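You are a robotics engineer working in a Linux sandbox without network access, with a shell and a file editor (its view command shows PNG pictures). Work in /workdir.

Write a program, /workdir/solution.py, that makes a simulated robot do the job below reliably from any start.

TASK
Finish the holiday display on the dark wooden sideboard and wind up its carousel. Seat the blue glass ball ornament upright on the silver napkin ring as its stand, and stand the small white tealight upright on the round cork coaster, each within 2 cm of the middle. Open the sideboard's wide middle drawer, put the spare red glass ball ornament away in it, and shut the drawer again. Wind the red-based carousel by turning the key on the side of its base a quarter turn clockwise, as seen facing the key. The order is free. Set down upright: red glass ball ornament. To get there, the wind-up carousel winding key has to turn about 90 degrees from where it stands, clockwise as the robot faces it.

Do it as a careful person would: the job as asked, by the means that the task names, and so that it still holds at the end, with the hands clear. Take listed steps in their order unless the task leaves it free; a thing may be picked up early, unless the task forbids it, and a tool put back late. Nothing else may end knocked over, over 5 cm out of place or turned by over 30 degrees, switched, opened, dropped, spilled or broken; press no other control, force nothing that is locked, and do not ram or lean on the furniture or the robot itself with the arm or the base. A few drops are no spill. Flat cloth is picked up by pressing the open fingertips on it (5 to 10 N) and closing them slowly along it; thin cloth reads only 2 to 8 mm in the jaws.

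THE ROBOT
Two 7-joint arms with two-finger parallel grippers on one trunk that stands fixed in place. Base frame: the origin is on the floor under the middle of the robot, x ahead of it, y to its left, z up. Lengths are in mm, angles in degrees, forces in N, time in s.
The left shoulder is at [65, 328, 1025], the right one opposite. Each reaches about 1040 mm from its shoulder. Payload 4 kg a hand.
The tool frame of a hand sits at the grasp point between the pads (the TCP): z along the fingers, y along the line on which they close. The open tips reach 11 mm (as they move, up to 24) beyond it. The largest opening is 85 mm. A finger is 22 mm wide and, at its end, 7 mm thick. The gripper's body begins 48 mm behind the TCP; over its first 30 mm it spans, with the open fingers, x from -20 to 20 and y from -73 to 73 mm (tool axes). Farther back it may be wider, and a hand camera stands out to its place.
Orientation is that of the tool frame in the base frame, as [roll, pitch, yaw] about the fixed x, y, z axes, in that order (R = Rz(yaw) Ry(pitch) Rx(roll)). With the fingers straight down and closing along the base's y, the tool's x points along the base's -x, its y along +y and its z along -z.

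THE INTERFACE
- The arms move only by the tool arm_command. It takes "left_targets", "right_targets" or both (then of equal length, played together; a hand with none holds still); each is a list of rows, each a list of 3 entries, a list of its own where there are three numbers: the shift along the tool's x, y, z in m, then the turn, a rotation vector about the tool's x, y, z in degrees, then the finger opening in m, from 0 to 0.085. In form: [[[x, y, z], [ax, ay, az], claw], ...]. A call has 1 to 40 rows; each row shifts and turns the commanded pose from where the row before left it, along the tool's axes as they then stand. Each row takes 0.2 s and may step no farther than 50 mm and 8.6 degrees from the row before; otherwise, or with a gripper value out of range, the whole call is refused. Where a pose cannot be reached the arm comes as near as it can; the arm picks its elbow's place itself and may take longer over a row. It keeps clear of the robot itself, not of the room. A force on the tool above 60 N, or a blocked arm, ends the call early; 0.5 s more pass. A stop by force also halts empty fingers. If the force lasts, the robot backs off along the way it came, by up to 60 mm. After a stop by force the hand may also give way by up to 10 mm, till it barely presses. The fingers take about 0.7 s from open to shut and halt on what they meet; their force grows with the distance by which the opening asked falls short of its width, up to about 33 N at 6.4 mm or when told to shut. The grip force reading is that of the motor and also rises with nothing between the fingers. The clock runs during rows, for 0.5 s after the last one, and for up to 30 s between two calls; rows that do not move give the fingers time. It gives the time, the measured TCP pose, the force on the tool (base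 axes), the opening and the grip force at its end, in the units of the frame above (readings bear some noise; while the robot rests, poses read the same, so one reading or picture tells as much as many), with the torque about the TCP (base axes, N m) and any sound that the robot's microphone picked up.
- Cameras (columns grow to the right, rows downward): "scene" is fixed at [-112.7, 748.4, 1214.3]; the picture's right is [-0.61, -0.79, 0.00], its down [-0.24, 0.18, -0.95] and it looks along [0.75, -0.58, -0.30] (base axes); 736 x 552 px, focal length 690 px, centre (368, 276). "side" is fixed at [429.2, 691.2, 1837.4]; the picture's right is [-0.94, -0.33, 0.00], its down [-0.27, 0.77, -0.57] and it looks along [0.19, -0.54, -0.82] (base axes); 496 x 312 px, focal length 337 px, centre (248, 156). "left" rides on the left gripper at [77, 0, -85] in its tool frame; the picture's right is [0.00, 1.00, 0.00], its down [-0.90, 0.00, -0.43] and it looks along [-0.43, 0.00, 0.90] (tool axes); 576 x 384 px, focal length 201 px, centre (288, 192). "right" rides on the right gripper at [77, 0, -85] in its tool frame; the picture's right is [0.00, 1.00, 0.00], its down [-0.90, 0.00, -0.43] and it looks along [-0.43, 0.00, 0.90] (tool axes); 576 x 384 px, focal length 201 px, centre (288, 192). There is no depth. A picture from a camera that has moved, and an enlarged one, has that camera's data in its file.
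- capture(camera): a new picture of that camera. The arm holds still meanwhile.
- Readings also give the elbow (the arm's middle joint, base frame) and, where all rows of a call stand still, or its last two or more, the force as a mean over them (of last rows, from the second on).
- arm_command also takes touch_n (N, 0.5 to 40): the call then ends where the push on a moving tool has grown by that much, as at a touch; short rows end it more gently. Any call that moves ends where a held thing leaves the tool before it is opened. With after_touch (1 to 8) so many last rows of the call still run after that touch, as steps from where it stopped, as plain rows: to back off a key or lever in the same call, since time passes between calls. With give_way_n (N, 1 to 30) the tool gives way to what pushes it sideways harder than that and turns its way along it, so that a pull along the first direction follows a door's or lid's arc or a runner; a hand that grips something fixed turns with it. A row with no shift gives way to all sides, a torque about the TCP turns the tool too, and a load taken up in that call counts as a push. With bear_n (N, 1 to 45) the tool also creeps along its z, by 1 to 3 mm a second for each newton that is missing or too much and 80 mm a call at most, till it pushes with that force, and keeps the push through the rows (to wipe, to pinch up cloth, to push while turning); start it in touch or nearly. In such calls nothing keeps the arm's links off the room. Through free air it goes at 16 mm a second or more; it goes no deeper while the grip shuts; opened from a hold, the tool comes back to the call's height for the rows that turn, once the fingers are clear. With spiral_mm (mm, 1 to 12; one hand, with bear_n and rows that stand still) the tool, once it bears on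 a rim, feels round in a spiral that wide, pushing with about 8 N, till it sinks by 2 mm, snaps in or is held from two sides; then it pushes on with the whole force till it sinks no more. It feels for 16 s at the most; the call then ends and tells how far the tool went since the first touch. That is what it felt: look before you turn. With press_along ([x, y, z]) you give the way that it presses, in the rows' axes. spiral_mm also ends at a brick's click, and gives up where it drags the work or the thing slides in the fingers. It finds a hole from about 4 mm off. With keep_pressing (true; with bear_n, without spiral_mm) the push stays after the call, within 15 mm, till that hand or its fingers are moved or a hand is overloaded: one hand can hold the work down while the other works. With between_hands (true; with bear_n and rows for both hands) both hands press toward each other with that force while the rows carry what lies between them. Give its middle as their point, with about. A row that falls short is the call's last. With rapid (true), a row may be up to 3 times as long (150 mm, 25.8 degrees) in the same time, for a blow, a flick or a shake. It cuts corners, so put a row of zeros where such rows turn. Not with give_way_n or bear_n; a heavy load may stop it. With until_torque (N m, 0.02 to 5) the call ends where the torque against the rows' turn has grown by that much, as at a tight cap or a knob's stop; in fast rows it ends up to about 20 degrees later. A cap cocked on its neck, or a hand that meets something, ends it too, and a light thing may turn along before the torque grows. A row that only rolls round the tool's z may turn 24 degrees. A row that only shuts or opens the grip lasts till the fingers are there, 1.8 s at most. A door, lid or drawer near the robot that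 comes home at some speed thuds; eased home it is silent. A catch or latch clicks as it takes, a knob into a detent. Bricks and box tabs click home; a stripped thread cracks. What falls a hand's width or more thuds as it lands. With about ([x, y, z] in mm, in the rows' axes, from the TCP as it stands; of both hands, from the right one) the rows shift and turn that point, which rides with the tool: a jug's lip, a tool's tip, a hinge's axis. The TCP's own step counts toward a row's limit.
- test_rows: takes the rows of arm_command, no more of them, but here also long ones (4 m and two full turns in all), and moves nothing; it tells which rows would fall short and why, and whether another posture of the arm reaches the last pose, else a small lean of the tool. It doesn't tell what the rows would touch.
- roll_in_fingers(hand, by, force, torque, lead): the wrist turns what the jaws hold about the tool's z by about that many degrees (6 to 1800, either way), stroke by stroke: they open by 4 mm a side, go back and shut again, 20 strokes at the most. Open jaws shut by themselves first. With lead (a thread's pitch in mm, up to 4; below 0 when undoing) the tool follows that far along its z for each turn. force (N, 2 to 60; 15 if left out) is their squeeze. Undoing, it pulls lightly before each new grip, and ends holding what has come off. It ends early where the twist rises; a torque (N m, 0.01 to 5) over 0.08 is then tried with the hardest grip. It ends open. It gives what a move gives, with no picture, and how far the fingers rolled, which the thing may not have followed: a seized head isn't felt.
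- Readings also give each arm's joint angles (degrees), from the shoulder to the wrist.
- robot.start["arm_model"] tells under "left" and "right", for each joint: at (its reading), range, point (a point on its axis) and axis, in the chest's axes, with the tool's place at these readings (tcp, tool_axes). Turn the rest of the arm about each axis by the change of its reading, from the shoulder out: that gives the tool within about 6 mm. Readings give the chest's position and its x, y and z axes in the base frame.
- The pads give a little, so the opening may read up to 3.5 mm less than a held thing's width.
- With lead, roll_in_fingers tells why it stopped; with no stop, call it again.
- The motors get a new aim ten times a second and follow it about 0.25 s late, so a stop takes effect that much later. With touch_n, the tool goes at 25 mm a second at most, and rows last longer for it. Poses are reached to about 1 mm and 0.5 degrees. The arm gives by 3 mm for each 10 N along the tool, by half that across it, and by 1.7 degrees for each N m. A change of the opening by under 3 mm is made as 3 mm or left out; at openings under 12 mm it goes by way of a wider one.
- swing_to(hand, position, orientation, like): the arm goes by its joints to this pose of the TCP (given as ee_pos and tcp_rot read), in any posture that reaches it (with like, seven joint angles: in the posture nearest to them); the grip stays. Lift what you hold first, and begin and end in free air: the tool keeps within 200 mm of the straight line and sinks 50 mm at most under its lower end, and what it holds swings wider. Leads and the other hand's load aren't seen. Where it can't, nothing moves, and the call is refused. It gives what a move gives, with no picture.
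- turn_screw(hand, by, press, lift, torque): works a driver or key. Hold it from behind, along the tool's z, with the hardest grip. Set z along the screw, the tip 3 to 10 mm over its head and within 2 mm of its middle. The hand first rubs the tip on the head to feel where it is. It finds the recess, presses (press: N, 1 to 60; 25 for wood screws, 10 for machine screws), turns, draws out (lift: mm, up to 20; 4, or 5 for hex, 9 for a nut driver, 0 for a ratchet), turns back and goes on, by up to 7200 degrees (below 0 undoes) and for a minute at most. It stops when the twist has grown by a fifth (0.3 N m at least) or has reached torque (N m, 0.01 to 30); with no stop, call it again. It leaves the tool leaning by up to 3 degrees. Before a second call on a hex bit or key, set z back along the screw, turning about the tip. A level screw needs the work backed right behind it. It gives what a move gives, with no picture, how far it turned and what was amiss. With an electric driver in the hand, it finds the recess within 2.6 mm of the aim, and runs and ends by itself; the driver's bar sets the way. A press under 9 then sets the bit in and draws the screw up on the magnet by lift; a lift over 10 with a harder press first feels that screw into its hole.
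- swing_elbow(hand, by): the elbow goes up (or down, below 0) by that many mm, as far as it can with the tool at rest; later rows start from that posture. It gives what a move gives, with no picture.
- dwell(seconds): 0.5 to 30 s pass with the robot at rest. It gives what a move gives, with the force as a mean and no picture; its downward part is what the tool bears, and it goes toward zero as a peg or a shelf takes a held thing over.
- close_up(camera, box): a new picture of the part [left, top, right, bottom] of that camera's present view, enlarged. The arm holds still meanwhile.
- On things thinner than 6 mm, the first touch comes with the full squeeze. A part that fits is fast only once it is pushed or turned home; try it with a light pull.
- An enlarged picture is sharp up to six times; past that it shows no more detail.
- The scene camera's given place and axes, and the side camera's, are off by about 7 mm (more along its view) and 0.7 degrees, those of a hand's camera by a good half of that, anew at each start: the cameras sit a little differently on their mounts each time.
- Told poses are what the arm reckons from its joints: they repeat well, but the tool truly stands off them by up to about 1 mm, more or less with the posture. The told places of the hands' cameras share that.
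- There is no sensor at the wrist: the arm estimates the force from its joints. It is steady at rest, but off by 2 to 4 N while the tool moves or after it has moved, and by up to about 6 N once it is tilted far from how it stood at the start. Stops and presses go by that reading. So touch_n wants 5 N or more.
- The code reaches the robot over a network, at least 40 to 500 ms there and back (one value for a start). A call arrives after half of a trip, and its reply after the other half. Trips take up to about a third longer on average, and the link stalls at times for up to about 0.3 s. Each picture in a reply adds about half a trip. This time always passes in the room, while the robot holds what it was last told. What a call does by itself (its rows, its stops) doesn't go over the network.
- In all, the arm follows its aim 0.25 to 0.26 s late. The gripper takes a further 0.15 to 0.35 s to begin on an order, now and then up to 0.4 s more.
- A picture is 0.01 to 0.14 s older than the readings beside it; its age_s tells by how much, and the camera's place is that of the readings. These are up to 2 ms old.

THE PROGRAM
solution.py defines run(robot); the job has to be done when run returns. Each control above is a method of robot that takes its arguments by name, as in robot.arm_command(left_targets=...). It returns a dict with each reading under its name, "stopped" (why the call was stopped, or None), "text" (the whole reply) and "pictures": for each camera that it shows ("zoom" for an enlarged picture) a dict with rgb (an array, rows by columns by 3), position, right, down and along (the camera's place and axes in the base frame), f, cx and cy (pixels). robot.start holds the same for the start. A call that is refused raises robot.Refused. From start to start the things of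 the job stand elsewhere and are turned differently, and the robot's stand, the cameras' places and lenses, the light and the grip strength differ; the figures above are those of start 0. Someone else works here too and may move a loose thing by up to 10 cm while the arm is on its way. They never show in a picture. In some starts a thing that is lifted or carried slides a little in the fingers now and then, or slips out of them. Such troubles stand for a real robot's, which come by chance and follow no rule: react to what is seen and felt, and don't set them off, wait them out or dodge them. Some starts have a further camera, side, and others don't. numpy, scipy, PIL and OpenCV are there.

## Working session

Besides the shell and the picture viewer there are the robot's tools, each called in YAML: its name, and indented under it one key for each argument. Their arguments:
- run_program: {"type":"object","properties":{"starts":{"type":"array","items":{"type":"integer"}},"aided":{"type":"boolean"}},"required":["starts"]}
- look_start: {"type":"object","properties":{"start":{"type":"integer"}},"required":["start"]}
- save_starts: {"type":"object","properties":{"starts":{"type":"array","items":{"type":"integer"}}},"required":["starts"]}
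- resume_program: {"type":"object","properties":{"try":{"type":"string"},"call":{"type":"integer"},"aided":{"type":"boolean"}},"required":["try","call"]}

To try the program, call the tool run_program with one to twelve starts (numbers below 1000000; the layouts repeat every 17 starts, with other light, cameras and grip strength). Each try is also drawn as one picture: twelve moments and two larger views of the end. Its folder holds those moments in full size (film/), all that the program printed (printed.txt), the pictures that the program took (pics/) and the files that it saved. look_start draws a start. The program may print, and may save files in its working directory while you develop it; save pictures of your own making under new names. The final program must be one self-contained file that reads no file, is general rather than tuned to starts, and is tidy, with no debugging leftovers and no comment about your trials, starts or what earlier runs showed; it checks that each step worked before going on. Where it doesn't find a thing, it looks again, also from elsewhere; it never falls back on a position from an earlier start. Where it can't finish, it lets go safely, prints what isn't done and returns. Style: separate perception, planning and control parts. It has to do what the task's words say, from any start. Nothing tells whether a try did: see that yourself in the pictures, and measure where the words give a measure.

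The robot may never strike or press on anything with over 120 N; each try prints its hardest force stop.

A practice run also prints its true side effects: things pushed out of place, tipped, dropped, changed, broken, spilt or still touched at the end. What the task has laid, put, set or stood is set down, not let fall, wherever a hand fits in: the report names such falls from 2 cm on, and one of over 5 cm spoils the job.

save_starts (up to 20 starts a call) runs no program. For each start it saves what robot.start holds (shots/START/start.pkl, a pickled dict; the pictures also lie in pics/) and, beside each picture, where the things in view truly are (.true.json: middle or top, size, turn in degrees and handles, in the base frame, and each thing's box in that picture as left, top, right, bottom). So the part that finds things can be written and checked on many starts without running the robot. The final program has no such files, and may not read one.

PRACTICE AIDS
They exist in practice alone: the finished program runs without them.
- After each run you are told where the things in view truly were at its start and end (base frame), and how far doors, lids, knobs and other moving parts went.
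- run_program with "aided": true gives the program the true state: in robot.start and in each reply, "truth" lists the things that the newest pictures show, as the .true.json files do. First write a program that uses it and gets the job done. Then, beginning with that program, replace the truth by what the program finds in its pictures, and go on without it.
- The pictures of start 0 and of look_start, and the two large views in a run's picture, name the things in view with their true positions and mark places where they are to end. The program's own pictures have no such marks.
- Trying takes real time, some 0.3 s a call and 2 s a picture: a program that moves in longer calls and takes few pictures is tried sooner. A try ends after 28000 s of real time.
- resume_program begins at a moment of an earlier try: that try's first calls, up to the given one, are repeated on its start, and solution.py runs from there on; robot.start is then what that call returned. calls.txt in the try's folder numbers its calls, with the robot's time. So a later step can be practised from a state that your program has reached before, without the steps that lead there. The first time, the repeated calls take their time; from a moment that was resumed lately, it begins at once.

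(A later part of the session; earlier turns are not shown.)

```bash
cd /workdir && cat src/20_model.py src/24_plan.py
```

```text
# ======================================================================================
# Planning
# ======================================================================================

WIDE_OPEN = 85.0
EYE = np.array([77.0, 0.0, -85.0])
PAD_HALF_WIDTH, PAD_THICKNESS = 11.0, 6.5


def hand_axes(yaw, pitch, roll=0.0):
    """Axes of a hand that leans `pitch` from straight down toward `yaw`, its camera on top."""
    return turn(UP, yaw) @ turn([0, 1, 0], 180 - pitch) @ turn(UP, 180 + roll)


def fingertip(gap):
    """How far the tips reach beyond the TCP."""
    return np.interp(gap, [0, 22, 60, 85], [24, 23.4, 19, 11.25])


def hand_spheres(gap):
    """A hand as spheres (x, y, z, radius) in its tool frame."""
    half, tip = gap / 2, fingertip(gap)
    finger = [(x, half + 3.3, tip - 3.5, 4) for x in (-7.5, 0, 7.5)]
    finger += [(x, half + 6, tip - back, 7) for x in (-4.5, 4.5) for back in (13, 23, 33)]
    finger += [(0, half + 14, tip - 45, 14), (0, half / 2 + 34, -48, 17), (0, 53, -68, 20),
               (0, 20, -68, 22), (0, 48, -92, 22), (55, 25, -150, 25)]
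    body = [(-38, 0, -100, 22), (81, 0, -100, 22), (52, 0, -112, 20), (0, 0, -120, 42),
            (0, 0, -160, 48), (0, 0, -210, 55), (0, 0, -260, 55), (0, 0, -310, 60)]
    return np.concatenate([finger, np.array(finger) * [1, -1, 1, 1], body])


def spheres_at(poses, spheres):
    return np.concatenate([np.c_[pose.apply(spheres[:, :3]), spheres[:, 3]] for pose in poses])


def way_through(poses, shift=25.0, angle=8.0):
    return poses[:1] + [step for a, b in itertools.pairwise(poses) for step in a.steps_to(b, shift, angle)]


class Limb:
    """Kinematics of one arm."""

    def __init__(self, start, side):
        model = start["arm_model"][side]
        chest = Pose(np.array(start["chest position"]), np.array(start["chest axes"]).T)
        self.limits = np.array(model["range"], float)
        self.tool = Pose(chest.apply(model["tcp"]), chest.R @ np.array(model["tool_axes"]).T)
        self.points, self.axes = chest.apply(model["point"]), unit(model["axis"]) @ chest.R.T
        self.tool, self.points, self.axes = self.forward(-np.array(model["at"]))
        self.shoulder = at_height(self.points[0], self.points[1, 2])
        self.upper, self.fore, self.hand = np.diff([*self.points[1::2, 2], self.tool.p[2]])

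    def forward(self, joints):
        """The tool's pose, and a point on and the direction of each joint's axis."""
        moved, points, axes = Pose(np.zeros(3), np.eye(3)), [], []
        for point, axis, angle in zip(self.points, self.axes, joints):
            points.append(moved.apply(point))
            axes.append(moved.R @ axis)
            R = moved.R @ turn(axis, angle)
            moved = Pose(points[-1] - R @ point, R)
        return Pose(moved.apply(self.tool.p), moved.R @ self.tool.R), np.array(points), np.array(axes)

    def stretch(self, poses):
        """From 0, where the wrist is at an easy distance in all poses, to 1, where it is out of reach."""
        distances = [np.linalg.norm(pose.backed(self.hand).p - self.shoulder) for pose in poses]
        full = self.upper + self.fore
        return max(ramp(max(distances), full - 90, full - 12), ramp(min(distances), 330, 262))

    def margin(self, postures):
        return np.minimum(postures - self.limits[:, 0], self.limits[:, 1] - postures).min()

    def postures(self, pose, swivel):
        """Joint angles that reach a pose with the elbow swung `swivel` from its highest place."""
        def both_ways(R):
            a, b, c = Rotation.from_matrix(R).as_euler("ZYZ", degrees=True)
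            return (a, b, c), (a + 180, -b, c + 180)

        to_wrist = pose.backed(self.hand).p - self.shoulder
        distance, along = np.linalg.norm(to_wrist), unit(to_wrist)
        foot = (self.upper ** 2 - self.fore ** 2 + distance ** 2) / (2 * distance)
        if abs(foot) >= self.upper:
            return []
        outward = turn(along, swivel) @ unit(UP - along * along[2])
        to_elbow = foot * along + np.sqrt(self.upper ** 2 - foot ** 2) * outward
        upper, fore = unit(to_elbow), unit(to_wrist - to_elbow)
        hinge = unit(np.cross(upper, fore))
        upper_axes, fore_axes = (np.column_stack([np.cross(hinge, z), hinge, z]) for z in (upper, fore))
        found = [(np.r_[first, angle_between(upper, fore), last] * np.sign(self.axes.sum(axis=1)) + 180) % 360 - 180
                 for first in both_ways(upper_axes) for last in both_ways(fore_axes.T @ pose.R @ self.tool.R.T)]
        return [joints for joints in found if self.margin(joints) > 3 and abs(joints[2]) <= 90]

    def follow(self, joints, poses):
        """The postures along a way, when the joints move as little as they can."""
        postures = []
        for pose in poses:
            for _ in range(2):
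                tool, points, axes = self.forward(joints)
                error = np.r_[(pose.p - tool.p) / 1000, tool.R @ np.radians(tool.rotation_to(pose))]
                jacobian = np.vstack([np.cross(axes, tool.p - points).T / 1000, axes.T])
                step = jacobian.T @ np.linalg.solve(jacobian @ jacobian.T + 1e-5 * np.eye(6), error)
                joints = joints + np.degrees(step)
            postures.append(joints)
        return np.array(postures)

    def link_spheres(self, joints):
        tool, _, axes = self.forward(joints)
        wrist = tool.backed(self.hand).p
        elbow = self.shoulder + self.upper * axes[2] * np.sign(self.axes[2, 2])
        centres = np.concatenate([np.linspace(self.shoulder, elbow, 6)[3:], np.linspace(elbow, wrist, 6)[1:]])
        return np.c_[centres, np.full(len(centres), 60.0)]

    def spheres(self, joints, gap):
        return np.concatenate([self.link_spheres(joints), spheres_at([self.forward(joints)[0]], hand_spheres(gap))])


class Obstacles:
    """Everything that an arm has to keep clear of."""
    # The robot's own platform, mast and two arm bases
    ROBOT = np.array([[(-300, -472, 0), (160, 472, 740)], [(-90, -30, 0), (-15, 30, 1900)],
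                      [(15, 285, 0), (105, 375, 1025)], [(15, -375, 0), (105, -285, 1025)]], float)

    def __init__(self, scene, without=(), other_arm=None):
        self.board, self.other_arm = scene.board, other_arm
        self.boxes = np.array(self._furniture(scene), float)
        self.cylinders = [(*place[:2], place[2] - kind.level + kind.height, kind.radius)
                          for kind, place in scene.places.items() if kind not in without]
        if scene.carousel is not None:
            self.cylinders.append((*scene.carousel[:2], TOP + CAROUSEL_HEIGHT, CAROUSEL_RADIUS))
            if Key not in without:
                self.cylinders.append((*Key(scene.carousel, scene.board.yaw, 0).point(100)[:2], TOP + 48, 32))
        self.clutter = KDTree(np.zeros((0, 3)) if scene.clutter is None else scene.clutter)

    @staticmethod
    def _furniture(scene):
        face, inner = FRONT - scene.opening, DRAWER_HALF_WIDTH
        boxes = [[(0, -HALF_LENGTH, TOP - 25), (900, HALF_LENGTH, TOP)],
                 [(FRONT, -HALF_LENGTH, 0), (900, HALF_LENGTH, TOP)],
                 [(FREE_DEPTH, -2000, 0), (900, 2000, 2500)],
                 [(face, -inner - 32, 670), (face + DRAWER_WALL, inner + 32, DRAWER_RIM)],
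                 [(face, -inner, 670), (FRONT, inner, DRAWER_FLOOR)],
                 [(face, inner, 670), (FRONT, inner + DRAWER_WALL, DRAWER_RIM)],
                 [(face, -inner - DRAWER_WALL, 670), (FRONT, -inner, DRAWER_RIM)],
                 [(face - FRONT - 3, -32, PULL[2] - 4), (face, 32, PULL[2] + 14)]]
        if scene.clutter is None:
            boxes.append([(50, -HALF_LENGTH, 0), (900, HALF_LENGTH, TOP + CAROUSEL_HEIGHT)])
        return boxes

    @staticmethod
    def _from_boxes(points, boxes):
        beyond = np.maximum(boxes[:, 0] - points[:, None], points[:, None] - boxes[:, 1])
        return np.linalg.norm(np.maximum(beyond, 0), axis=2).min(axis=1)

    def clearance(self, spheres, pads_may_touch=False):
        """The least gap between some spheres and any obstacle."""
        centres, radii = spheres[:, :3], spheres[:, 3]
        gaps = [self._from_boxes(self.board.local(centres), self.boxes),
                self._from_boxes(centres, self.ROBOT) + 15,
                self.clutter.query(centres, distance_upper_bound=130)[0] - 12]
        if pads_may_touch:
            gaps[0][radii < 8] = np.inf
        if self.other_arm is not None:
            gaps.append((cdist(centres, self.other_arm[:, :3]) - self.other_arm[:, 3]).min(axis=1))
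        for x, y, top, radius in self.cylinders:
            gaps.append(np.hypot(np.maximum(flat_distance(centres, (x, y, 0)) - radius, 0),
                                 np.maximum(centres[:, 2] - top, 0)))
        return (np.min(gaps, axis=0) - radii).min()


HOVER, LIFT, PULL_STANDOFF = 80.0, 16.0, 35.0
PULL_GAP, KEY_GAP = 22.0, 50.0
REST = {"left": Pose(np.array([400.0, 460.0, 1250.0]), hand_axes(0, 30)),
        "right": Pose(np.array([400.0, -380.0, 1250.0]), hand_axes(0, 30))}


@dataclass
class Plan:
    """Poses for one hand to go through in straight lines, and the arm's posture at the first."""
    side: str
    gap: float
    poses: list
    cost: float
    posture: np.ndarray = None


def open_gap(kind):
    return 2 * kind.radius + 17


def load_spheres(kind):
    """A hand together with the thing that it holds."""
    return np.vstack([hand_spheres(2 * kind.radius), [0, 0, 0 if kind.ball else 15, kind.radius]])


def grasp_pose(kind, place, R):
    """A ball is held at its middle, a low thing with the pads' lowest corners just off the ground."""
    if kind.ball:
        return Pose(place - 1.5 * UP, R)
    tip = fingertip(2 * kind.radius)
    lowest = tip * R[2, 2] - PAD_HALF_WIDTH * abs(R[2, 0])
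    return Pose(at_height(place - R @ [-3, 0, tip - 6], place[2] - kind.level + 2.5 - lowest), R)


def resting_tilt(tilt):
    return RESTING_TILTS[np.abs(np.subtract.outer(tilt, RESTING_TILTS)).argmin(axis=-1)]


def key_pose(key, R, angle, back=False):
    """The hand with a corner of its right pad behind the knob at an angle, or with its left pad
    ahead of it. The pad lies on top of the knob at first and slips round to its side."""
    radius, arm = 12.4, np.radians(angle)
    around = np.radians(np.interp(angle, [15, 75], [0, 90]))
    right = KEY_ARM * np.cos(arm) + radius * np.sin(around) - np.interp(angle, [0, 15], [4, 0])
    up = -KEY_ARM * np.sin(arm) + radius * np.cos(around) - np.interp(angle, [70, 85], [0, 3])
    if back:
        right += KEY_GAP - 2 * radius
    return Pose(key.point(114, right, up) - R @ [-PAD_HALF_WIDTH, KEY_GAP / 2, fingertip(KEY_GAP)], R)


def way_off_pull(grip, board, opening):
    """From the drawer's pull back, and up into free air."""
    ready = grip.backed(PULL_STANDOFF)
    return [ready, ready.shifted(board.axes @ [min(opening - 100, 0), 0, 140])]


def cramped(clearance):
    """Cost of working this close to an obstacle."""
    return np.inf if clearance < 0 else 12 * ramp(clearance, 28, 0) ** 2


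class Planner:
    def __init__(self, scene, arms):
        self.scene, self.arms = scene, arms

    def _obstacles(self, side, scene=None):
        other = next(arm for arm in self.arms.values() if arm.side != side)
        resting = other.limb.postures(REST[other.side], 0)[0]
        return Obstacles(scene or self.scene, other_arm=other.limb.spheres(resting, WIDE_OPEN))

    def _drafts(self, gap, poses, cost):
        for arm in [arm for arm in self.arms.values() if arm.load] or self.arms.values():
            stretch = arm.limb.stretch(poses)
            if stretch < 1 and cost < np.inf:
                yield Plan(arm.side, gap, poses, cost + 3 * stretch ** 2 + 1.0 * arm.resting)

    def _strain(self, arm, joints, way, obstacles):
        """Cost of following a way from a posture: joints near their ends, a straight wrist, a long swing."""
        postures = arm.limb.follow(joints, way)
        margin = arm.limb.margin(postures)
        links = np.concatenate([arm.limb.link_spheres(posture) for posture in postures[::2]])
        if margin < 2 or obstacles.clearance(links) < 20:
            return np.inf
        straight = ramp(np.abs(postures[:, 5]).min(), 24, 4) if len(way) > 1 else 0
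        return 3 * ramp(margin, 14, 2) ** 2 + 3 * straight ** 2 + np.abs(joints - arm.joints).max() / 200

    def _complete(self, drafts, count=5, scene=None):
        """The best few of some drafts, each with the posture that suits it best."""
        obstacles = {side: self._obstacles(side, scene) for side in self.arms}
        plans = []
        for plan in itertools.islice(drafts, 40):
            arm, way = self.arms[plan.side], way_through(plan.poses, 60, 14)
            options = [(self._strain(arm, joints, way, obstacles[plan.side]) + (swivel / 55) ** 2, joints)
                       for swivel in span(45, 22.5) for joints in arm.limb.postures(way[0], swivel)]
            strain, plan.posture = min(options, key=lambda option: option[0], default=(np.inf, None))
            plan.cost += strain
            if strain < np.inf:
                plans.append(plan)
            if len(plans) == count:
                break
        return by_cost(plans)

    def rest(self, side):
        return self._complete([Plan(side, WIDE_OPEN, [REST[side]], 0.0)])

    def views(self, target, radius, yaw, slope, distance):
        """Plans to see the surroundings of a target from about a distance, along a yaw and down a slope."""
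        wanted = hand_axes(yaw, 90 - slope)[:, 2]
        spare = max(24 - np.degrees(np.arctan(radius / distance)), 0)
        drafts = []
        for aside, pitch in itertools.product(span(75, 15), range(12, 73, 6)):
            R = hand_axes(yaw + aside, pitch)
            for below, farther in itertools.product({6 - spare, 6, 6 + spare}, (1.0, 1.25, 1.6)):
                sightline = R @ turn([0, -1, 0], below)[:, 2]
                cost = (angle_between(sightline, wanted) / 14) ** 2 + (aside / 45) ** 2 + 4 * (farther - 1)
                drafts += self._drafts(WIDE_OPEN, [Pose(target - farther * distance * sightline - R @ EYE, R)], cost)
        obstacles, hand = Obstacles(self.scene), hand_spheres(WIDE_OPEN)
        return self._complete(draft for draft in by_cost(drafts)
                              if obstacles.clearance(spheres_at(draft.poses, hand)) > 35)

    def pulls(self, opening):
        """Plans to pinch the drawer's pull from above and below, and to slide the drawer."""
        board = self.scene.board
        bar = board.base(PULL - [self.scene.opening, 0, 0])
        travel = (self.scene.opening - opening) * board.axes[:, 0]
        obstacles, hand = Obstacles(self.scene), hand_spheres(PULL_GAP)
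        drafts = []
        for dip, slant, roll in itertools.product((10, 15, 20, 25), span(50, 10), (-90, 90)):
            dipped = board.axes @ turn([0, 1, 0], dip)
            R = dipped @ hand_axes(slant, 90, roll)
            overhang = (PULL_GAP / 2 + PAD_THICKNESS) * np.sin(np.radians(dip))
            bite = (FRONT - 1.5 - overhang) / dipped[:, 0].dot(board.axes[:, 0])
            corner = PAD_HALF_WIDTH * abs(np.sin(np.radians(slant)))
            grip = Pose(bar + (bite - corner) * dipped[:, 0], R).backed(fingertip(0))
            slid = grip.shifted(travel)
            poses = way_off_pull(grip, board, self.scene.opening)[::-1] + [grip, slid] + way_off_pull(slid, board, opening)
            room = obstacles.clearance(spheres_at([grip], hand), pads_may_touch=True)
            drafts += self._drafts(PULL_GAP, poses, cramped(room + 10) + ((dip - 14) / 10) ** 2 + (slant / 45) ** 2)
        return self._complete(by_cost(drafts), count=8, scene=replace(self.scene, opening=0.0))

    def key_pushes(self, key, goal):
        """Plans to come down on the knob and to push it round to an angle."""
        obstacles, hand = Obstacles(self.scene, without=(Key,)), hand_spheres(KEY_GAP)
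        drafts = []
        for pitch in range(33, 61, 3):
            first, last = (key_pose(key, hand_axes(key.yaw, pitch), angle) for angle in (key.angle, goal))
            room = obstacles.clearance(spheres_at([first, last], hand), pads_may_touch=True)
            drafts += self._drafts(KEY_GAP, [first.backed(70), first, last],
                                   cramped(room) / 4 + ((pitch - 50) / 15) ** 2)
        return self._complete(by_cost(drafts))

    def _descents(self, kind, places, obstacles, pitch, roll=0.0):
        """Drafts to come straight down to a thing at one of some places, the cheapest first."""
        hand, drafts = hand_spheres(open_gap(kind)), []
        for place, aside in itertools.product(places, span(100, 10)):
            pose = grasp_pose(kind, place, hand_axes(self.scene.board.yaw + aside, pitch, roll))
            above = pose.at_height(max(pose.p[2], TOP) + HOVER)
            room = obstacles.clearance(spheres_at(way_through([pose, above], 50), hand), pads_may_touch=not roll)
            drafts += self._drafts(open_gap(kind), [above, pose, above], cramped(room) + (aside / 90) ** 2)
        return by_cost(drafts)

    def transfers(self, kind, goals, stand=None):
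        """Plans to pick a thing up from above and to set it down at one of some places."""
        at_pick, at_put = (Obstacles(self.scene, without) for without in ([kind], [kind, stand]))
        drafts = []
        for pitch in range(25, 61, 5):
            picks = self._descents(kind, [self.scene.places[kind]], at_pick, pitch)
            puts = self._descents(kind, goals, at_put, pitch)
            for side in self.arms:
                best = [[end for end in options if end.side == side][:12] for options in (picks, puts)]
                pairs = [Plan(side, pick.gap, pick.poses + put.poses,
                              pick.cost + put.cost + ((pitch - 42) / 18) ** 2 + effort(pick.poses[0], put.poses[0]))
                         for pick, put in itertools.product(*best)]
                drafts += by_cost(pairs)[:3]
        return self._complete(by_cost(drafts), count=8)

    def deliveries(self, kind, stand, R):
        """Plans to set a held thing on a stand, the hand leaning as with the axes R."""
        obstacles, pitch = Obstacles(self.scene, [kind, stand]), angle_between(R[:, 2], -UP)
        return self._complete(self._descents(kind, [self.scene.seat(kind, stand)], obstacles, pitch))

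    def rightings(self, kind):
        """Plans to lift an ornament that lies tilted, turn it toward upright and set it down again."""
        obstacles, axis = Obstacles(self.scene, [kind]), self.scene.axes[kind]
        ends = [end for pitch, roll in itertools.product(range(0, 61, 12), span(36, 12))
                for end in self._descents(kind, [self.scene.places[kind]], obstacles, pitch, roll)]
        hands, drafts = np.array([end.poses[0].R for end in ends]), []
        for pick, R in zip(ends, hands):
            tilts = angle_between(hands @ R.T @ axis, UP)
            costs = (np.array([end.cost if end.side == pick.side else np.inf for end in ends]) + pick.cost
                     + tilts / 6 + ((tilts - resting_tilt(tilts)) / 5) ** 2 + np.sum((hands - R) ** 2, axis=(1, 2)))
            costs[tilts > angle_between(axis, UP) - 15] = np.inf
            if abs(axis @ R[:, 1]) < 0.8 and costs.min() < np.inf:
                drafts.append(Plan(pick.side, pick.gap, pick.poses + ends[costs.argmin()].poses, costs.min()))
        return self._complete(by_cost(drafts), count=8)

    def carry(self, kind, start, end):
        """The lowest way, up, across and down, that takes a held thing clear of everything."""
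        obstacles, load = Obstacles(self.scene, without=(kind,)), load_spheres(kind)
        lowest = max(start.p[2], end.p[2])
        ways = [[start.at_height(z), end.at_height(z)] for z in np.arange(lowest, max(lowest, TOP) + 150, 6)]
        rooms = np.array([obstacles.clearance(spheres_at(way_through(way, 15), load)) for way in ways])
        return ways[np.argmax(np.minimum(rooms, 10))] + [end]

    def peek(self, arm, stand, over):
        """A pose near `over` from which the camera sees enough of a stand past the thing in the hand."""
        obstacles, load = Obstacles(self.scene, without=(arm.load,)), load_spheres(arm.load)
        rim = self.scene.places[stand] + circle(stand.rims[0], UP, 24)[:, 0]

        def cost(pose):
            rays, centres = unit(pose.inverse(rim) - EYE), load[:, :3] - EYE
            behind = np.linalg.norm(np.cross(rays[:, None], centres), axis=2) < 1.1 * load[:, 3] + 2
            hidden = (behind & (rays @ centres.T > 30)).any(axis=1) | (rays[:, 2] < 0.7)
            return (30 * ramp(hidden.mean(), 0.3, 0.7) + 8 * ramp(self.scene.board.local(pose.p)[0], 50, 0)
                    + 60 * ramp(obstacles.clearance(spheres_at([pose], load)), 8, -4)
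                    + 30 * arm.limb.stretch([pose]) ** 8
                    + (flat_distance(arm.pose.p, pose.p) + 3 * np.linalg.norm(pose.p - over.p)) / 100)

        return min((over.shifted(offset + rise * UP) for radius in (25, 40, 55, 70, 90) for rise in (0, 50)
                    for offset in circle(radius, UP, 18)[:, 0]), key=cost)

    def route(self, arm, goal):
        """Postures through which an arm can swing to a posture, that one included."""
        limb, start, obstacles = arm.limb, arm.joints, self._obstacles(arm.side)

        def nearest(pose, joints):
            found = [posture for swivel in span(45, 15) for posture in limb.postures(pose, swivel)]
            return sorted(found, key=lambda posture: np.linalg.norm(posture - joints))[:1]

        def above(joints):
            pose = limb.forward(joints)[0]
            return [nearest(pose.at_height(z).shifted(-back * self.scene.board.axes[:, 0]), joints)
                    for z, back in ((pose.p[2] + 80, 0), (TOP + 170, 0), (TOP + 300, 0), (TOP + 300, 80))
                    if z > pose.p[2]]

        def clear(postures):
            rooms = [obstacles.clearance(limb.spheres(posture, arm.gap)) for posture in postures]
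            track = np.array([limb.forward(posture)[0].p for posture in postures])
            astray = cdist(track, np.linspace(track[0], track[-1], 20)).min(axis=1).max()
            from_ends = cdist(track, track[[0, -1]])
            wanted = np.minimum((from_ends / 5 + [rooms[0] - 3, rooms[-1] - 3]).min(axis=1), 35)
            return (rooms >= wanted).all() and astray < 185 and track[:, 2].min() > track[[0, -1], 2].min() - 42

        @functools.cache
        def leg(first, second, splits=1):
            """One swing or, where that bulges too far, two shorter ones."""
            if clear(np.linspace(first, second, 4 + int(np.abs(np.subtract(first, second)).max() / 4))):
                return [np.array(second)]
            middle = np.mean([first, second], axis=0)
            a, b, halfway = (limb.forward(posture)[0] for posture in (first, second, middle))
            for between in [middle] + nearest(Pose((a.p + b.p) / 2, halfway.R), middle) if splits else ():
                halves = leg(first, tuple(between), splits - 1), leg(tuple(between), second, splits - 1)
                if all(halves):
                    return halves[0] + halves[1]
            return []

        options = [[start] + first + middle + last + [goal] for first in [[]] + above(start)
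                   for middle in ([], nearest(REST[arm.side], np.zeros(7))) for last in [[]] + above(goal)]
        for stops in sorted(options, key=lambda stops: sum(25 + np.abs(np.diff(stops, axis=0)).max(axis=1))):
            pairs = list(itertools.pairwise(map(tuple, stops)))
            if all(leg(*pair) for pair in pairs):
                return [posture for pair in pairs for posture in leg(*pair)]
        raise Failed(f"there is no clear way for the {arm.side} arm")


def by_cost(plans):
    return sorted(plans, key=lambda plan: plan.cost)


def effort(start, end):
    return np.linalg.norm(end.p - start.p) / 400 + (np.linalg.norm(start.rotation_to(end)) / 80) ** 2
```

```bash
cd /workdir && cat src/30_control.py src/40_job.py
```

```text
# ======================================================================================
# Control
# ======================================================================================

class Arm:
    """One arm with its fingers and its camera."""
    MOST_ROWS = 40

    def __init__(self, robot, side):
        self.robot, self.side, self.reading = robot, side, robot.start
        self.limb = Limb(robot.start, side)
        self.gap, self.load, self.resting = WIDE_OPEN, None, False
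        self.mount_error = np.zeros(6)
        self._camera = View(robot.start["pictures"][side])
        self._camera.position, self._camera.axes = (self.pose.inverse(self._camera.position),
                                                    self.pose.R.T @ self._camera.axes)

    def _read(self, name):
        return np.array(self.reading[f"{self.side}_{name}"], float)

    @property
    def pose(self):
        return Pose(self._read("ee_pos"), Rotation.from_euler("xyz", self._read("tcp_rot"), degrees=True).as_matrix())

    @property
    def joints(self):
        return self._read("joint angles")

    @property
    def opening(self):
        return float(self._read("finger_gap"))

    @property
    def squeeze(self):
        return float(self._read("finger_force"))

    @property
    def holds(self):
        return self.squeeze > 3 and self.opening > self.gap + 1.2

    def _call(self, control, **arguments):
        try:
            self.reading = {**self.reading, **getattr(self.robot, control)(**arguments)}
        except self.robot.Refused as refusal:
            raise Failed(f"{control} was refused: {refusal}") from refusal
        return self.reading

    def _rows(self, poses, shift, angle):
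        return [[(a.inverse(b.p) / 1000).tolist(), a.rotation_to(b).tolist(), self.gap / 1000]
                for a, b in itertools.pairwise(way_through([self.pose] + poses, shift, angle))]

    def _play(self, rows, **options):
        """Run rows; False if they were stopped."""
        for first in range(0, len(rows), self.MOST_ROWS):
            targets = {f"{self.side}_targets": rows[first:first + self.MOST_ROWS]}
            if self._call("arm_command", **targets, **options)["stopped"]:
                return False
        return True

    def can_follow(self, poses):
        rows = self._rows(poses, 100, 30)[:self.MOST_ROWS]
        return not rows or "fall short" not in self.robot.test_rows(**{f"{self.side}_targets": rows})["text"]

    def feel(self, poses, shift, **options):
        """Go through poses as far as the options allow; True if nothing ended the move early."""
        return self._play(self._rows(poses, shift, 5.0), **options)

    def move(self, poses, shift=16.0, **options):
        if not self.feel(poses, shift, **options):
            raise Failed(f"the {self.side} hand was {self.reading['stopped']}")
        if np.linalg.norm(self.pose.p - poses[-1].p) > 6:
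            raise Failed(f"the {self.side} hand fell short of its aim")

    def grip(self, gap):
        if gap != self.gap:
            self.gap = gap
            self._play([[[0, 0, 0], [0, 0, 0], gap / 1000]])

    def swing(self, posture, pose=None):
        pose = pose or self.limb.forward(posture)[0]
        self.resting = False
        self._call("swing_to", hand=self.side, position=pose.p.tolist(), like=posture.tolist(),
                   orientation=Rotation.from_matrix(pose.R).as_euler("xyz", degrees=True).tolist())
        if self.reading["stopped"]:
            raise Failed(f"the {self.side} arm's swing ended early: {self.reading['stopped']}")

    def calibrate(self):
        """Find how the camera sits on its mount, from the look of the open fingers."""
        picture = self._call("close_up", camera=self.side, box=[153, 180, 423, 360])["pictures"]["zoom"]
        error, match = find_mount_error(View(picture), self.pose, self.opening)
        if match > 0.5:
            self.mount_error = error

    def faces(self, target):
        """Whether a point is in the camera's view."""
        return bool(self._camera.sees(self.pose.inverse(target)))

    def look(self, target=None, radius=None, at_load=False):
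        """A view from the hand's camera: all of it, or the surroundings of a target enlarged."""
        if target is None:
            view = View(self._call("capture", camera=self.side)["pictures"][self.side])
        else:
            point, size = self.pose.inverse(target) - self.mount_error[:3], np.array(self._camera.rgb.shape[1::-1])
            half = size * min(radius * self._camera.scale(point) / size[1], 0.5)
            middle = np.clip(self._camera.project(point), half, size - half)
            box = np.r_[middle - half, middle + half].tolist()
            view = View(self._call("close_up", camera=self.side, box=box)["pictures"]["zoom"])
        R = self.pose.R
        view.position += R @ self.mount_error[:3]
        view.axes = R @ turn(self.mount_error[3:], 1) @ R.T @ view.axes
        hand = load_spheres(self.load) if self.load and not at_load else hand_spheres(self.opening)
        view.hide_behind(spheres_at([self.pose], hand))
        return view


# ======================================================================================
# The job
# ======================================================================================

SURE = 0.36                  # least score of a sighting in a close-up
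DRAWER_TRAVEL = 240.0
QUARTER_TURN = 90.0
ATTEMPTS = 4
# Where to look over the top: how far left of the robot, and turned by how much
LOOKOUTS = ((190, 0), (0, -25), (380, 25), (190, 45), (190, -45), (-200, 0), (620, 0))


class Worker:
    """Moves the arms about, looks for things and handles them."""

    def __init__(self, robot):
        self.robot = robot
        self.arms = {side: Arm(robot, side) for side in ("left", "right")}
        self.scene = Scene(self._find_sideboard())
        self.planner = Planner(self.scene, self.arms)
        self.on_top = list(KINDS)

    # ---- getting about

    def _travel(self, plan):
        arm = self.arms[plan.side]
        if np.linalg.norm(arm.pose.p - plan.poses[0].p) > 2 or np.abs(arm.joints - plan.posture).max() > 10:
            for posture in self.planner.route(arm, plan.posture)[:-1]:
                arm.swing(posture)
            arm.swing(plan.posture, plan.poses[0])
        if not arm.load:
            arm.grip(plan.gap)

    def rest(self, but=None):
        for side, arm in self.arms.items():
            if side != but and not arm.resting:
                self._travel(self.planner.rest(side)[0])
                arm.resting = True
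                if not arm.mount_error.any():
                    arm.calibrate()

    def begin(self, plans):
        """Bring an arm to the start of the first of some plans that it can follow."""
        trouble = Failed("no hand can get there")
        for plan in plans:
            self.rest(but=plan.side)
            try:
                self._travel(plan)
            except Failed as failure:
                trouble = failure
                continue
            if self.arms[plan.side].can_follow(plan.poses[1:]):
                return self.arms[plan.side], plan.poses
        raise trouble

    def face(self, target, radius, aside, slope, distance):
        return self.begin(self.planner.views(target, radius, self.scene.board.yaw + aside, slope, distance))[0]

    # ---- looking

    def _find_sideboard(self):
        views = [View(self.robot.start["pictures"][name]) for name in ("scene", "left", "right")]
        board, score = find_sideboard(views)
        for arm in self.arms.values():
            if score < 1.0:
                arm.move([Pose(arm.pose.p + 40 * UP, turn([0, -1, 0], 20) @ arm.pose.R)])
                views += [arm.look(), View(self.robot.capture(camera="scene")["pictures"]["scene"])]
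                board, score = find_sideboard(views)
        if score < 1.0:
            raise Failed("the sideboard was not found")
        return board

    def recognise(self, arm, kind, near, reach=10.0, anew=False):
        """Check in a close-up that a thing is near a place, and note where exactly it is."""
        if not arm.faces(near):
            return False
        view = arm.look(near, 1.5 * kind.radius + 25, at_load=kind is arm.load)
        seen = sight(view, kind, near, reach)
        if seen.score * (looks_like(view, kind, seen.place) if anew else 1) < SURE:
            return False
        self.scene.places[kind] = seen.place
        self.scene.axes[kind] = find_axis(view, seen.place) if kind.ball else UP
        return True

    def still_there(self, arm, kind):
        return kind in self.scene.places and self.recognise(arm, kind, self.scene.places[kind])

    def _lookouts(self):
        board = self.scene.board
        for left, aside in LOOKOUTS:
            y = np.clip(board.local(np.zeros(3))[1] + left, -450, 450)
            try:
                yield self.face(board.base([190, y, TOP]), 200, aside, 60, 420), y
            except Failed:
                continue

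    def _top_grid(self, y, reach, step=SEARCH_STEP):
        return self.scene.board.base(lattice(np.arange(4, 360, step), y + span(reach, step), [TOP])[:, :, 0])

    def find_anew(self, arm, kind, views, grid):
        """Search some views for a thing among a grid of places, and check the likeliest in close-ups."""
        ring = self.scene.places.get(RING) if kind is TEALIGHT else None
        found = [seen for view in views for seen in search(view, kind, grid + kind.level * UP)
                 if ring is None or flat_distance(seen.place, ring) > RING.radius]
        found.sort(key=lambda seen: -seen.score)
        return any(self.recognise(arm, kind, self.scene.resting_place(kind, seen.place), anew=True)
                   for seen in found[:3])

    def survey(self, needed):
        """Bring the places of the things on the top up to date; look on until the needed ones are seen."""
        scene, seen = self.scene, set()

        def missing():
            for kind in self.on_top:
                covered = kind is RING and BLUE in seen and scene.places[BLUE][2] > TOP + BLUE.level + SEAT[RING] - 1
                if not (kind in seen or kind is arm.load or covered):
                    yield kind

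        for arm, y in self._lookouts():
            seen.update(kind for kind in missing() if self.still_there(arm, kind))
            tiles = [arm.look(scene.board.base([160, y + side, TOP]), 165) for side in (-140, 140) if any(missing())]
            seen.update(kind for kind in missing() if self.find_anew(arm, kind, tiles, self._top_grid(y, 380)))
            scene.sort_out_clutter()
            if set(needed).isdisjoint(missing()):
                return
        raise Failed("not found: " + ", ".join(kind.name for kind in needed if kind not in seen))

    def map_top(self):
        """Find the carousel, and all else that is in the way on the top."""
        for arm, y in self._lookouts():
            view = arm.look()
            rough = sight_carousel(view, self._top_grid(y, 480, 5).reshape(-1, 3), 5)
            near = rough.place + lattice(span(30, 1.5), span(30, 1.5), [0]).reshape(-1, 3)
            seen = sight_carousel(arm.look(rough.place, 130), near, 1.5)
            if self.scene.clutter is None:
                arm.move([arm.pose.shifted(self.scene.board.axes @ [-25, 40, 0])])
                self.scene.clutter = find_clutter(self.scene.board, view, arm.look())
            if seen.score > SURE:
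                self.scene.carousel = seen.place
                break
        self.scene.sort_out_clutter()

    def find_key(self):
        if self.scene.carousel is None:
            self.map_top()
        if self.scene.carousel is None:
            raise Failed("the carousel was not found")
        guess = Key(self.scene.carousel, self.scene.board.yaw, 0)
        for aside in (0, -35, 35):
            view = self.face(guess.point(95), 55, aside, 45, 200).look(guess.point(95), 55)
            key, match = fit_key(view, guess, 22, np.arange(-135, 225, 4))
            if match > 0.35:
                self.scene.carousel = key.carousel
                return key
        raise Failed("the carousel's key was not found")

    def find_pull(self, reach):
        target = self.scene.board.base(PULL + [10 - self.scene.opening, 0, 5])
        for aside in (0, -35, 35):
            view = self.face(target, 60, aside, 38, 210).look(target, 45 + reach)
            seen = find_pull(view, self.scene.board, self.scene.opening, reach)
            if seen.score > SURE:
                return seen.place
        raise Failed("the drawer's pull was not found")

    def measure_opening(self):
        self.scene.opening = -self.scene.board.local(self.find_pull(20))[0]
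        return self.scene.opening

    def look_into_drawer(self):
        """Spots that have room for an ornament, and whether the red one is already in there."""
        board, opening = self.scene.board, self.scene.opening
        target = board.base([-0.45 * opening, 0, DRAWER_FLOOR])
        arm = self.face(target, 90, 0, 85, 400)
        view = arm.look(target, 210)
        floor = lattice(np.arange(-opening, 0, SEARCH_STEP), span(DRAWER_HALF_WIDTH, SEARCH_STEP), [DRAWER_FLOOR])
        inside = RED in self.scene.places and self.scene.ground(self.scene.places[RED]) < TOP
        return (find_bare_floor(view, board, opening),
                inside and self.still_there(arm, RED) or self.find_anew(arm, RED, [view], board.base(floor[:, :, 0])))

    # ---- handling

    def slide_drawer(self, opening):
        arm, (_, ready, grip, *_) = self.begin(self.planner.pulls(opening))
        inward = self.scene.board.axes[:, 0]
        arm.move([ready], 22.0)
        try:
            arm.feel([grip], 3.0, touch_n=6)
            arm.grip(0.0)
            if not arm.holds:
                raise Failed("the fingers missed the drawer's pull")
            shut_at = arm.pose.p + self.scene.opening * inward
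            for aim, shift, force in ((opening, 5.0, 30),) if opening else ((12, 5.0, 30), (-4, 1.2, 12)):
                arm.feel([arm.pose.shifted((self.scene.opening - aim) * inward)], shift, touch_n=force, give_way_n=10)
                self.scene.opening = (shut_at - arm.pose.p) @ inward
        finally:
            arm.grip(PULL_GAP)
            arm.move(way_off_pull(arm.pose, self.scene.board, self.scene.opening), 18.0)

    def push_key(self, key, goal):
        """Push the knob most of the way round, then look and push by turns."""
        arm, (_, first, _) = self.begin(self.planner.key_pushes(key, goal))
        pushed = goal - 14
        way = [key_pose(key, first.R, angle) for angle in np.linspace(min(key.angle, pushed) - 18, pushed, 20)]
        arm.move([way[0].shifted(30 * UP)])
        try:
            arm.move(way, 4.0, touch_n=20)
            for _ in range(4):
                seen, match = fit_key(arm.look(key.point(95), 55), key, 4, goal + span(60, 3))
                if match < 0.25:
                    raise Failed("the key's knob is not where it was pushed")
                if abs(goal - seen.angle) < 3 or 0 < seen.angle - goal < 7:
                    break
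                pushed += goal - seen.angle
                back = seen.angle > goal
                arm.move([key_pose(key, first.R, goal if back else min(pushed, goal + 25), back)], 1.5, touch_n=20)
        finally:
            between = key_pose(key, first.R, goal).shifted(12 * first.R[:, 1]).at_height(arm.pose.p[2])
            arm.move([between, between.shifted(45 * UP), between.shifted(45 * UP).backed(40)], 10.0)

    def pick_up(self, arm, kind, R):
        """Come down on a thing in stages, seeing at each that it is still there, and grip it."""
        for height in (None, kind.height, kind.height / 2, 0):
            if height is not None:
                arm.move([grasp_pose(kind, self.scene.places[kind], R).shifted(height * UP)], 5.0, touch_n=8)
            if not self.still_there(arm, kind):
                raise Failed(f"the {kind.name} is no longer where it was seen")
        arm.grip(2 * kind.radius - 4)
        if arm.squeeze < 7:
            arm.grip(arm.gap - 3)
        if not arm.holds:
            raise Failed(f"the fingers closed without the {kind.name}")
        arm.load = kind

    def carry(self, arm, end):
        arm.move(self.planner.carry(arm.load, arm.pose, end), 14.0)
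        if not arm.holds:
            raise Failed(f"the {arm.load.name} has left the fingers")

    def approach(self, arm, stand, put):
        """Carry a thing up to its stand, and follow that if it has been moved. Gives the hand's axes."""
        for _ in range(ATTEMPTS):
            self.carry(arm, self.planner.peek(arm, stand, put.shifted(LIFT * UP)))
            if self.still_there(arm, stand):
                return put.R
            self.survey([stand])
            _, (_, put, _) = self.begin(self.planner.deliveries(arm.load, stand, put.R))
        raise Failed(f"the {stand.name} is no longer where it was seen")

    def lower(self, arm):
        """Lower a held thing until it is felt to stand: it meets something twice at one height."""
        kind, pose = arm.load, arm.pose
        lowest = grasp_pose(kind, (self.scene.ground(pose.p) + kind.level - 5) * UP, pose.R).p[2]
        for _ in range(ATTEMPTS):
            before = arm.pose.p[2]
            if arm.feel([pose.at_height(max(lowest, before - 45))], 1.4, touch_n=5) or before - arm.pose.p[2] < 2.5:
                break

    def set_down(self, arm, goal, R, tilt):
        """Set a held thing on a place at a tilt, allowing for how it is seen to sit in the fingers."""
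        kind, pose = arm.load, grasp_pose(arm.load, goal, R)
        self.carry(arm, pose.shifted(LIFT * UP))
        if self.recognise(arm, kind, goal + LIFT * UP, 14.0):
            held, axis = arm.pose.inverse(self.scene.places[kind]), self.scene.axes[kind]
            if abs(angle_between(axis, UP) - tilt) > 4:
                R = turn(unit(np.cross(axis, UP)), np.clip(angle_between(axis, UP) - tilt, -15, 15)) @ R
            if arm.can_follow([Pose(goal - R @ held + LIFT * UP, R)]):
                pose = Pose(goal - R @ held, R)
                arm.move([pose.shifted(LIFT * UP)])
        self.lower(arm)
        self.scene.places[kind] = goal if arm.pose.p[2] > pose.p[2] - 14 else self.scene.resting_place(kind, goal)

    def let_go(self, arm, kind):
        arm.grip(open_gap(kind))
        arm.load = None
        above = arm.pose.at_height(max(TOP + kind.level + HOVER + 10, arm.pose.p[2] + 20))
        arm.move([above if arm.can_follow([above]) else arm.pose.backed(HOVER).at_height(above.p[2])])

    def handle(self, kind, plans, goals, stand=None):
        """Pick a thing up and set it down by one of some plans. If that fails on the way, put it back."""
        arm, (_, pick, _, _, put, _) = self.begin(plans)
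        tilt = resting_tilt(angle_between(put.R @ pick.R.T @ self.scene.axes[kind], UP))
        try:
            self.pick_up(arm, kind, pick.R)
            R = self.approach(arm, stand, put) if stand else put.R
            goal = self.scene.seat(kind, stand) if stand else min(goals, key=lambda at: flat_distance(at, put.p))
            self.set_down(arm, goal, R, tilt)
        except Failed:
            if arm.load and arm.holds:
                with contextlib.suppress(Failed):
                    self.carry(arm, pick.shifted(LIFT * UP))
                self.lower(arm)
            raise
        finally:
            self.let_go(arm, kind)
        if not self.still_there(arm, kind):
            raise Failed(f"the {kind.name} is not seen where it was set down")
        return goal

    def transfer(self, kind, goals, stand=None):
        """Stand a thing upright at one of some places."""
        for _ in range(ATTEMPTS):
            if resting_tilt(angle_between(self.scene.axes[kind], UP)) > 0:
                self.handle(kind, self.planner.rightings(kind), [self.scene.places[kind]])
        goal = self.handle(kind, self.planner.transfers(kind, goals, stand), goals, stand)
        if not self.scene.stands_at(kind, goal):
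            raise Failed(f"the {kind.name} does not stand upright where it should")


class Job:
    """The steps of the task. Each one checks its own result and may be tried again."""

    def __init__(self, robot):
        self.worker = Worker(robot)
        self.scene = self.worker.scene
        self.key_goal = None

    def get_bearings(self):
        self.worker.rest()
        with contextlib.suppress(Failed):
            self.worker.survey(KINDS)
        self.worker.map_top()
        self.scene.board.origin = at_height(self.worker.find_pull(30), 0)

    def wind_carousel(self):
        key = self.worker.find_key()
        if self.key_goal is None:
            self.key_goal = key.angle + QUARTER_TURN
        if not 60 < self.key_goal < 135:
            raise Failed("the key stands where a finger cannot push it round")
        self.worker.push_key(key, self.key_goal)
        short = self.key_goal - self.worker.find_key().angle
        if abs(short) > 10:
            raise Failed(f"the key is {abs(short):.0f} degrees off its quarter turn")

    def stow_red(self):
        if self.scene.opening < DRAWER_TRAVEL - 30:
            self.worker.slide_drawer(DRAWER_TRAVEL)
            if self.worker.measure_opening() < DRAWER_TRAVEL - 30:
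                raise Failed("the drawer did not open far enough")
        spots, inside = self.worker.look_into_drawer()
        if not len(spots):
            raise Failed("no room was seen in the drawer")
        if not inside:
            self.worker.survey([RED])
        middle = (FRONT + DRAWER_WALL - self.scene.opening) / 2
        ranks = np.abs(self.scene.board.local(spots)[:, 0] - middle) + flat_distance(spots, self.scene.places[RED]) / 8
        self.worker.transfer(RED, list(spots[np.argsort(ranks)[:6]] + RED.level * UP))
        self.worker.on_top.remove(RED)
        del self.scene.places[RED]

    def shut_drawer(self):
        if self.scene.opening > 4:
            self.worker.slide_drawer(0)
        if self.worker.measure_opening() > 4:
            raise Failed(f"the drawer stands {self.scene.opening:.0f} mm open")

    def stand_on(self, kind, stand):
        self.worker.survey([kind, stand])
        if not self.scene.stands_at(kind, self.scene.seat(kind, stand)):
            self.worker.transfer(kind, [self.scene.seat(kind, stand)], stand)

    def do(self):
        display = [("stand the tealight on the coaster", lambda: self.stand_on(TEALIGHT, COASTER)),
                   ("seat the blue ornament on the ring", lambda: self.stand_on(BLUE, RING))]
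        steps = [("wind the carousel", self.wind_carousel),
                 ("put the red ornament into the drawer", self.stow_red),
                 ("shut the drawer", self.shut_drawer),
                 *display, *display,        # the second time round, this checks that it all still stands
                 ("take the hands clear", self.worker.rest)]
        if attempt("find the way about the sideboard", self.get_bearings):
            return {name: attempt(name, step) for name, step in steps}
        return {name: False for name, _ in steps}


def attempt(name, step):
    for _ in range(ATTEMPTS):
        try:
            step()
            return True
        except Failed as failure:
            print(f"While trying to {name}: {failure}.")
    return False


def run(robot):
    try:
        undone = [name for name, done in Job(robot).do().items() if not done]
    except Failed as failure:
        undone = [f"the whole job, as {failure}"]
    print("Not done: " + "; ".join(undone) + "." if undone else "The job is done.")
```

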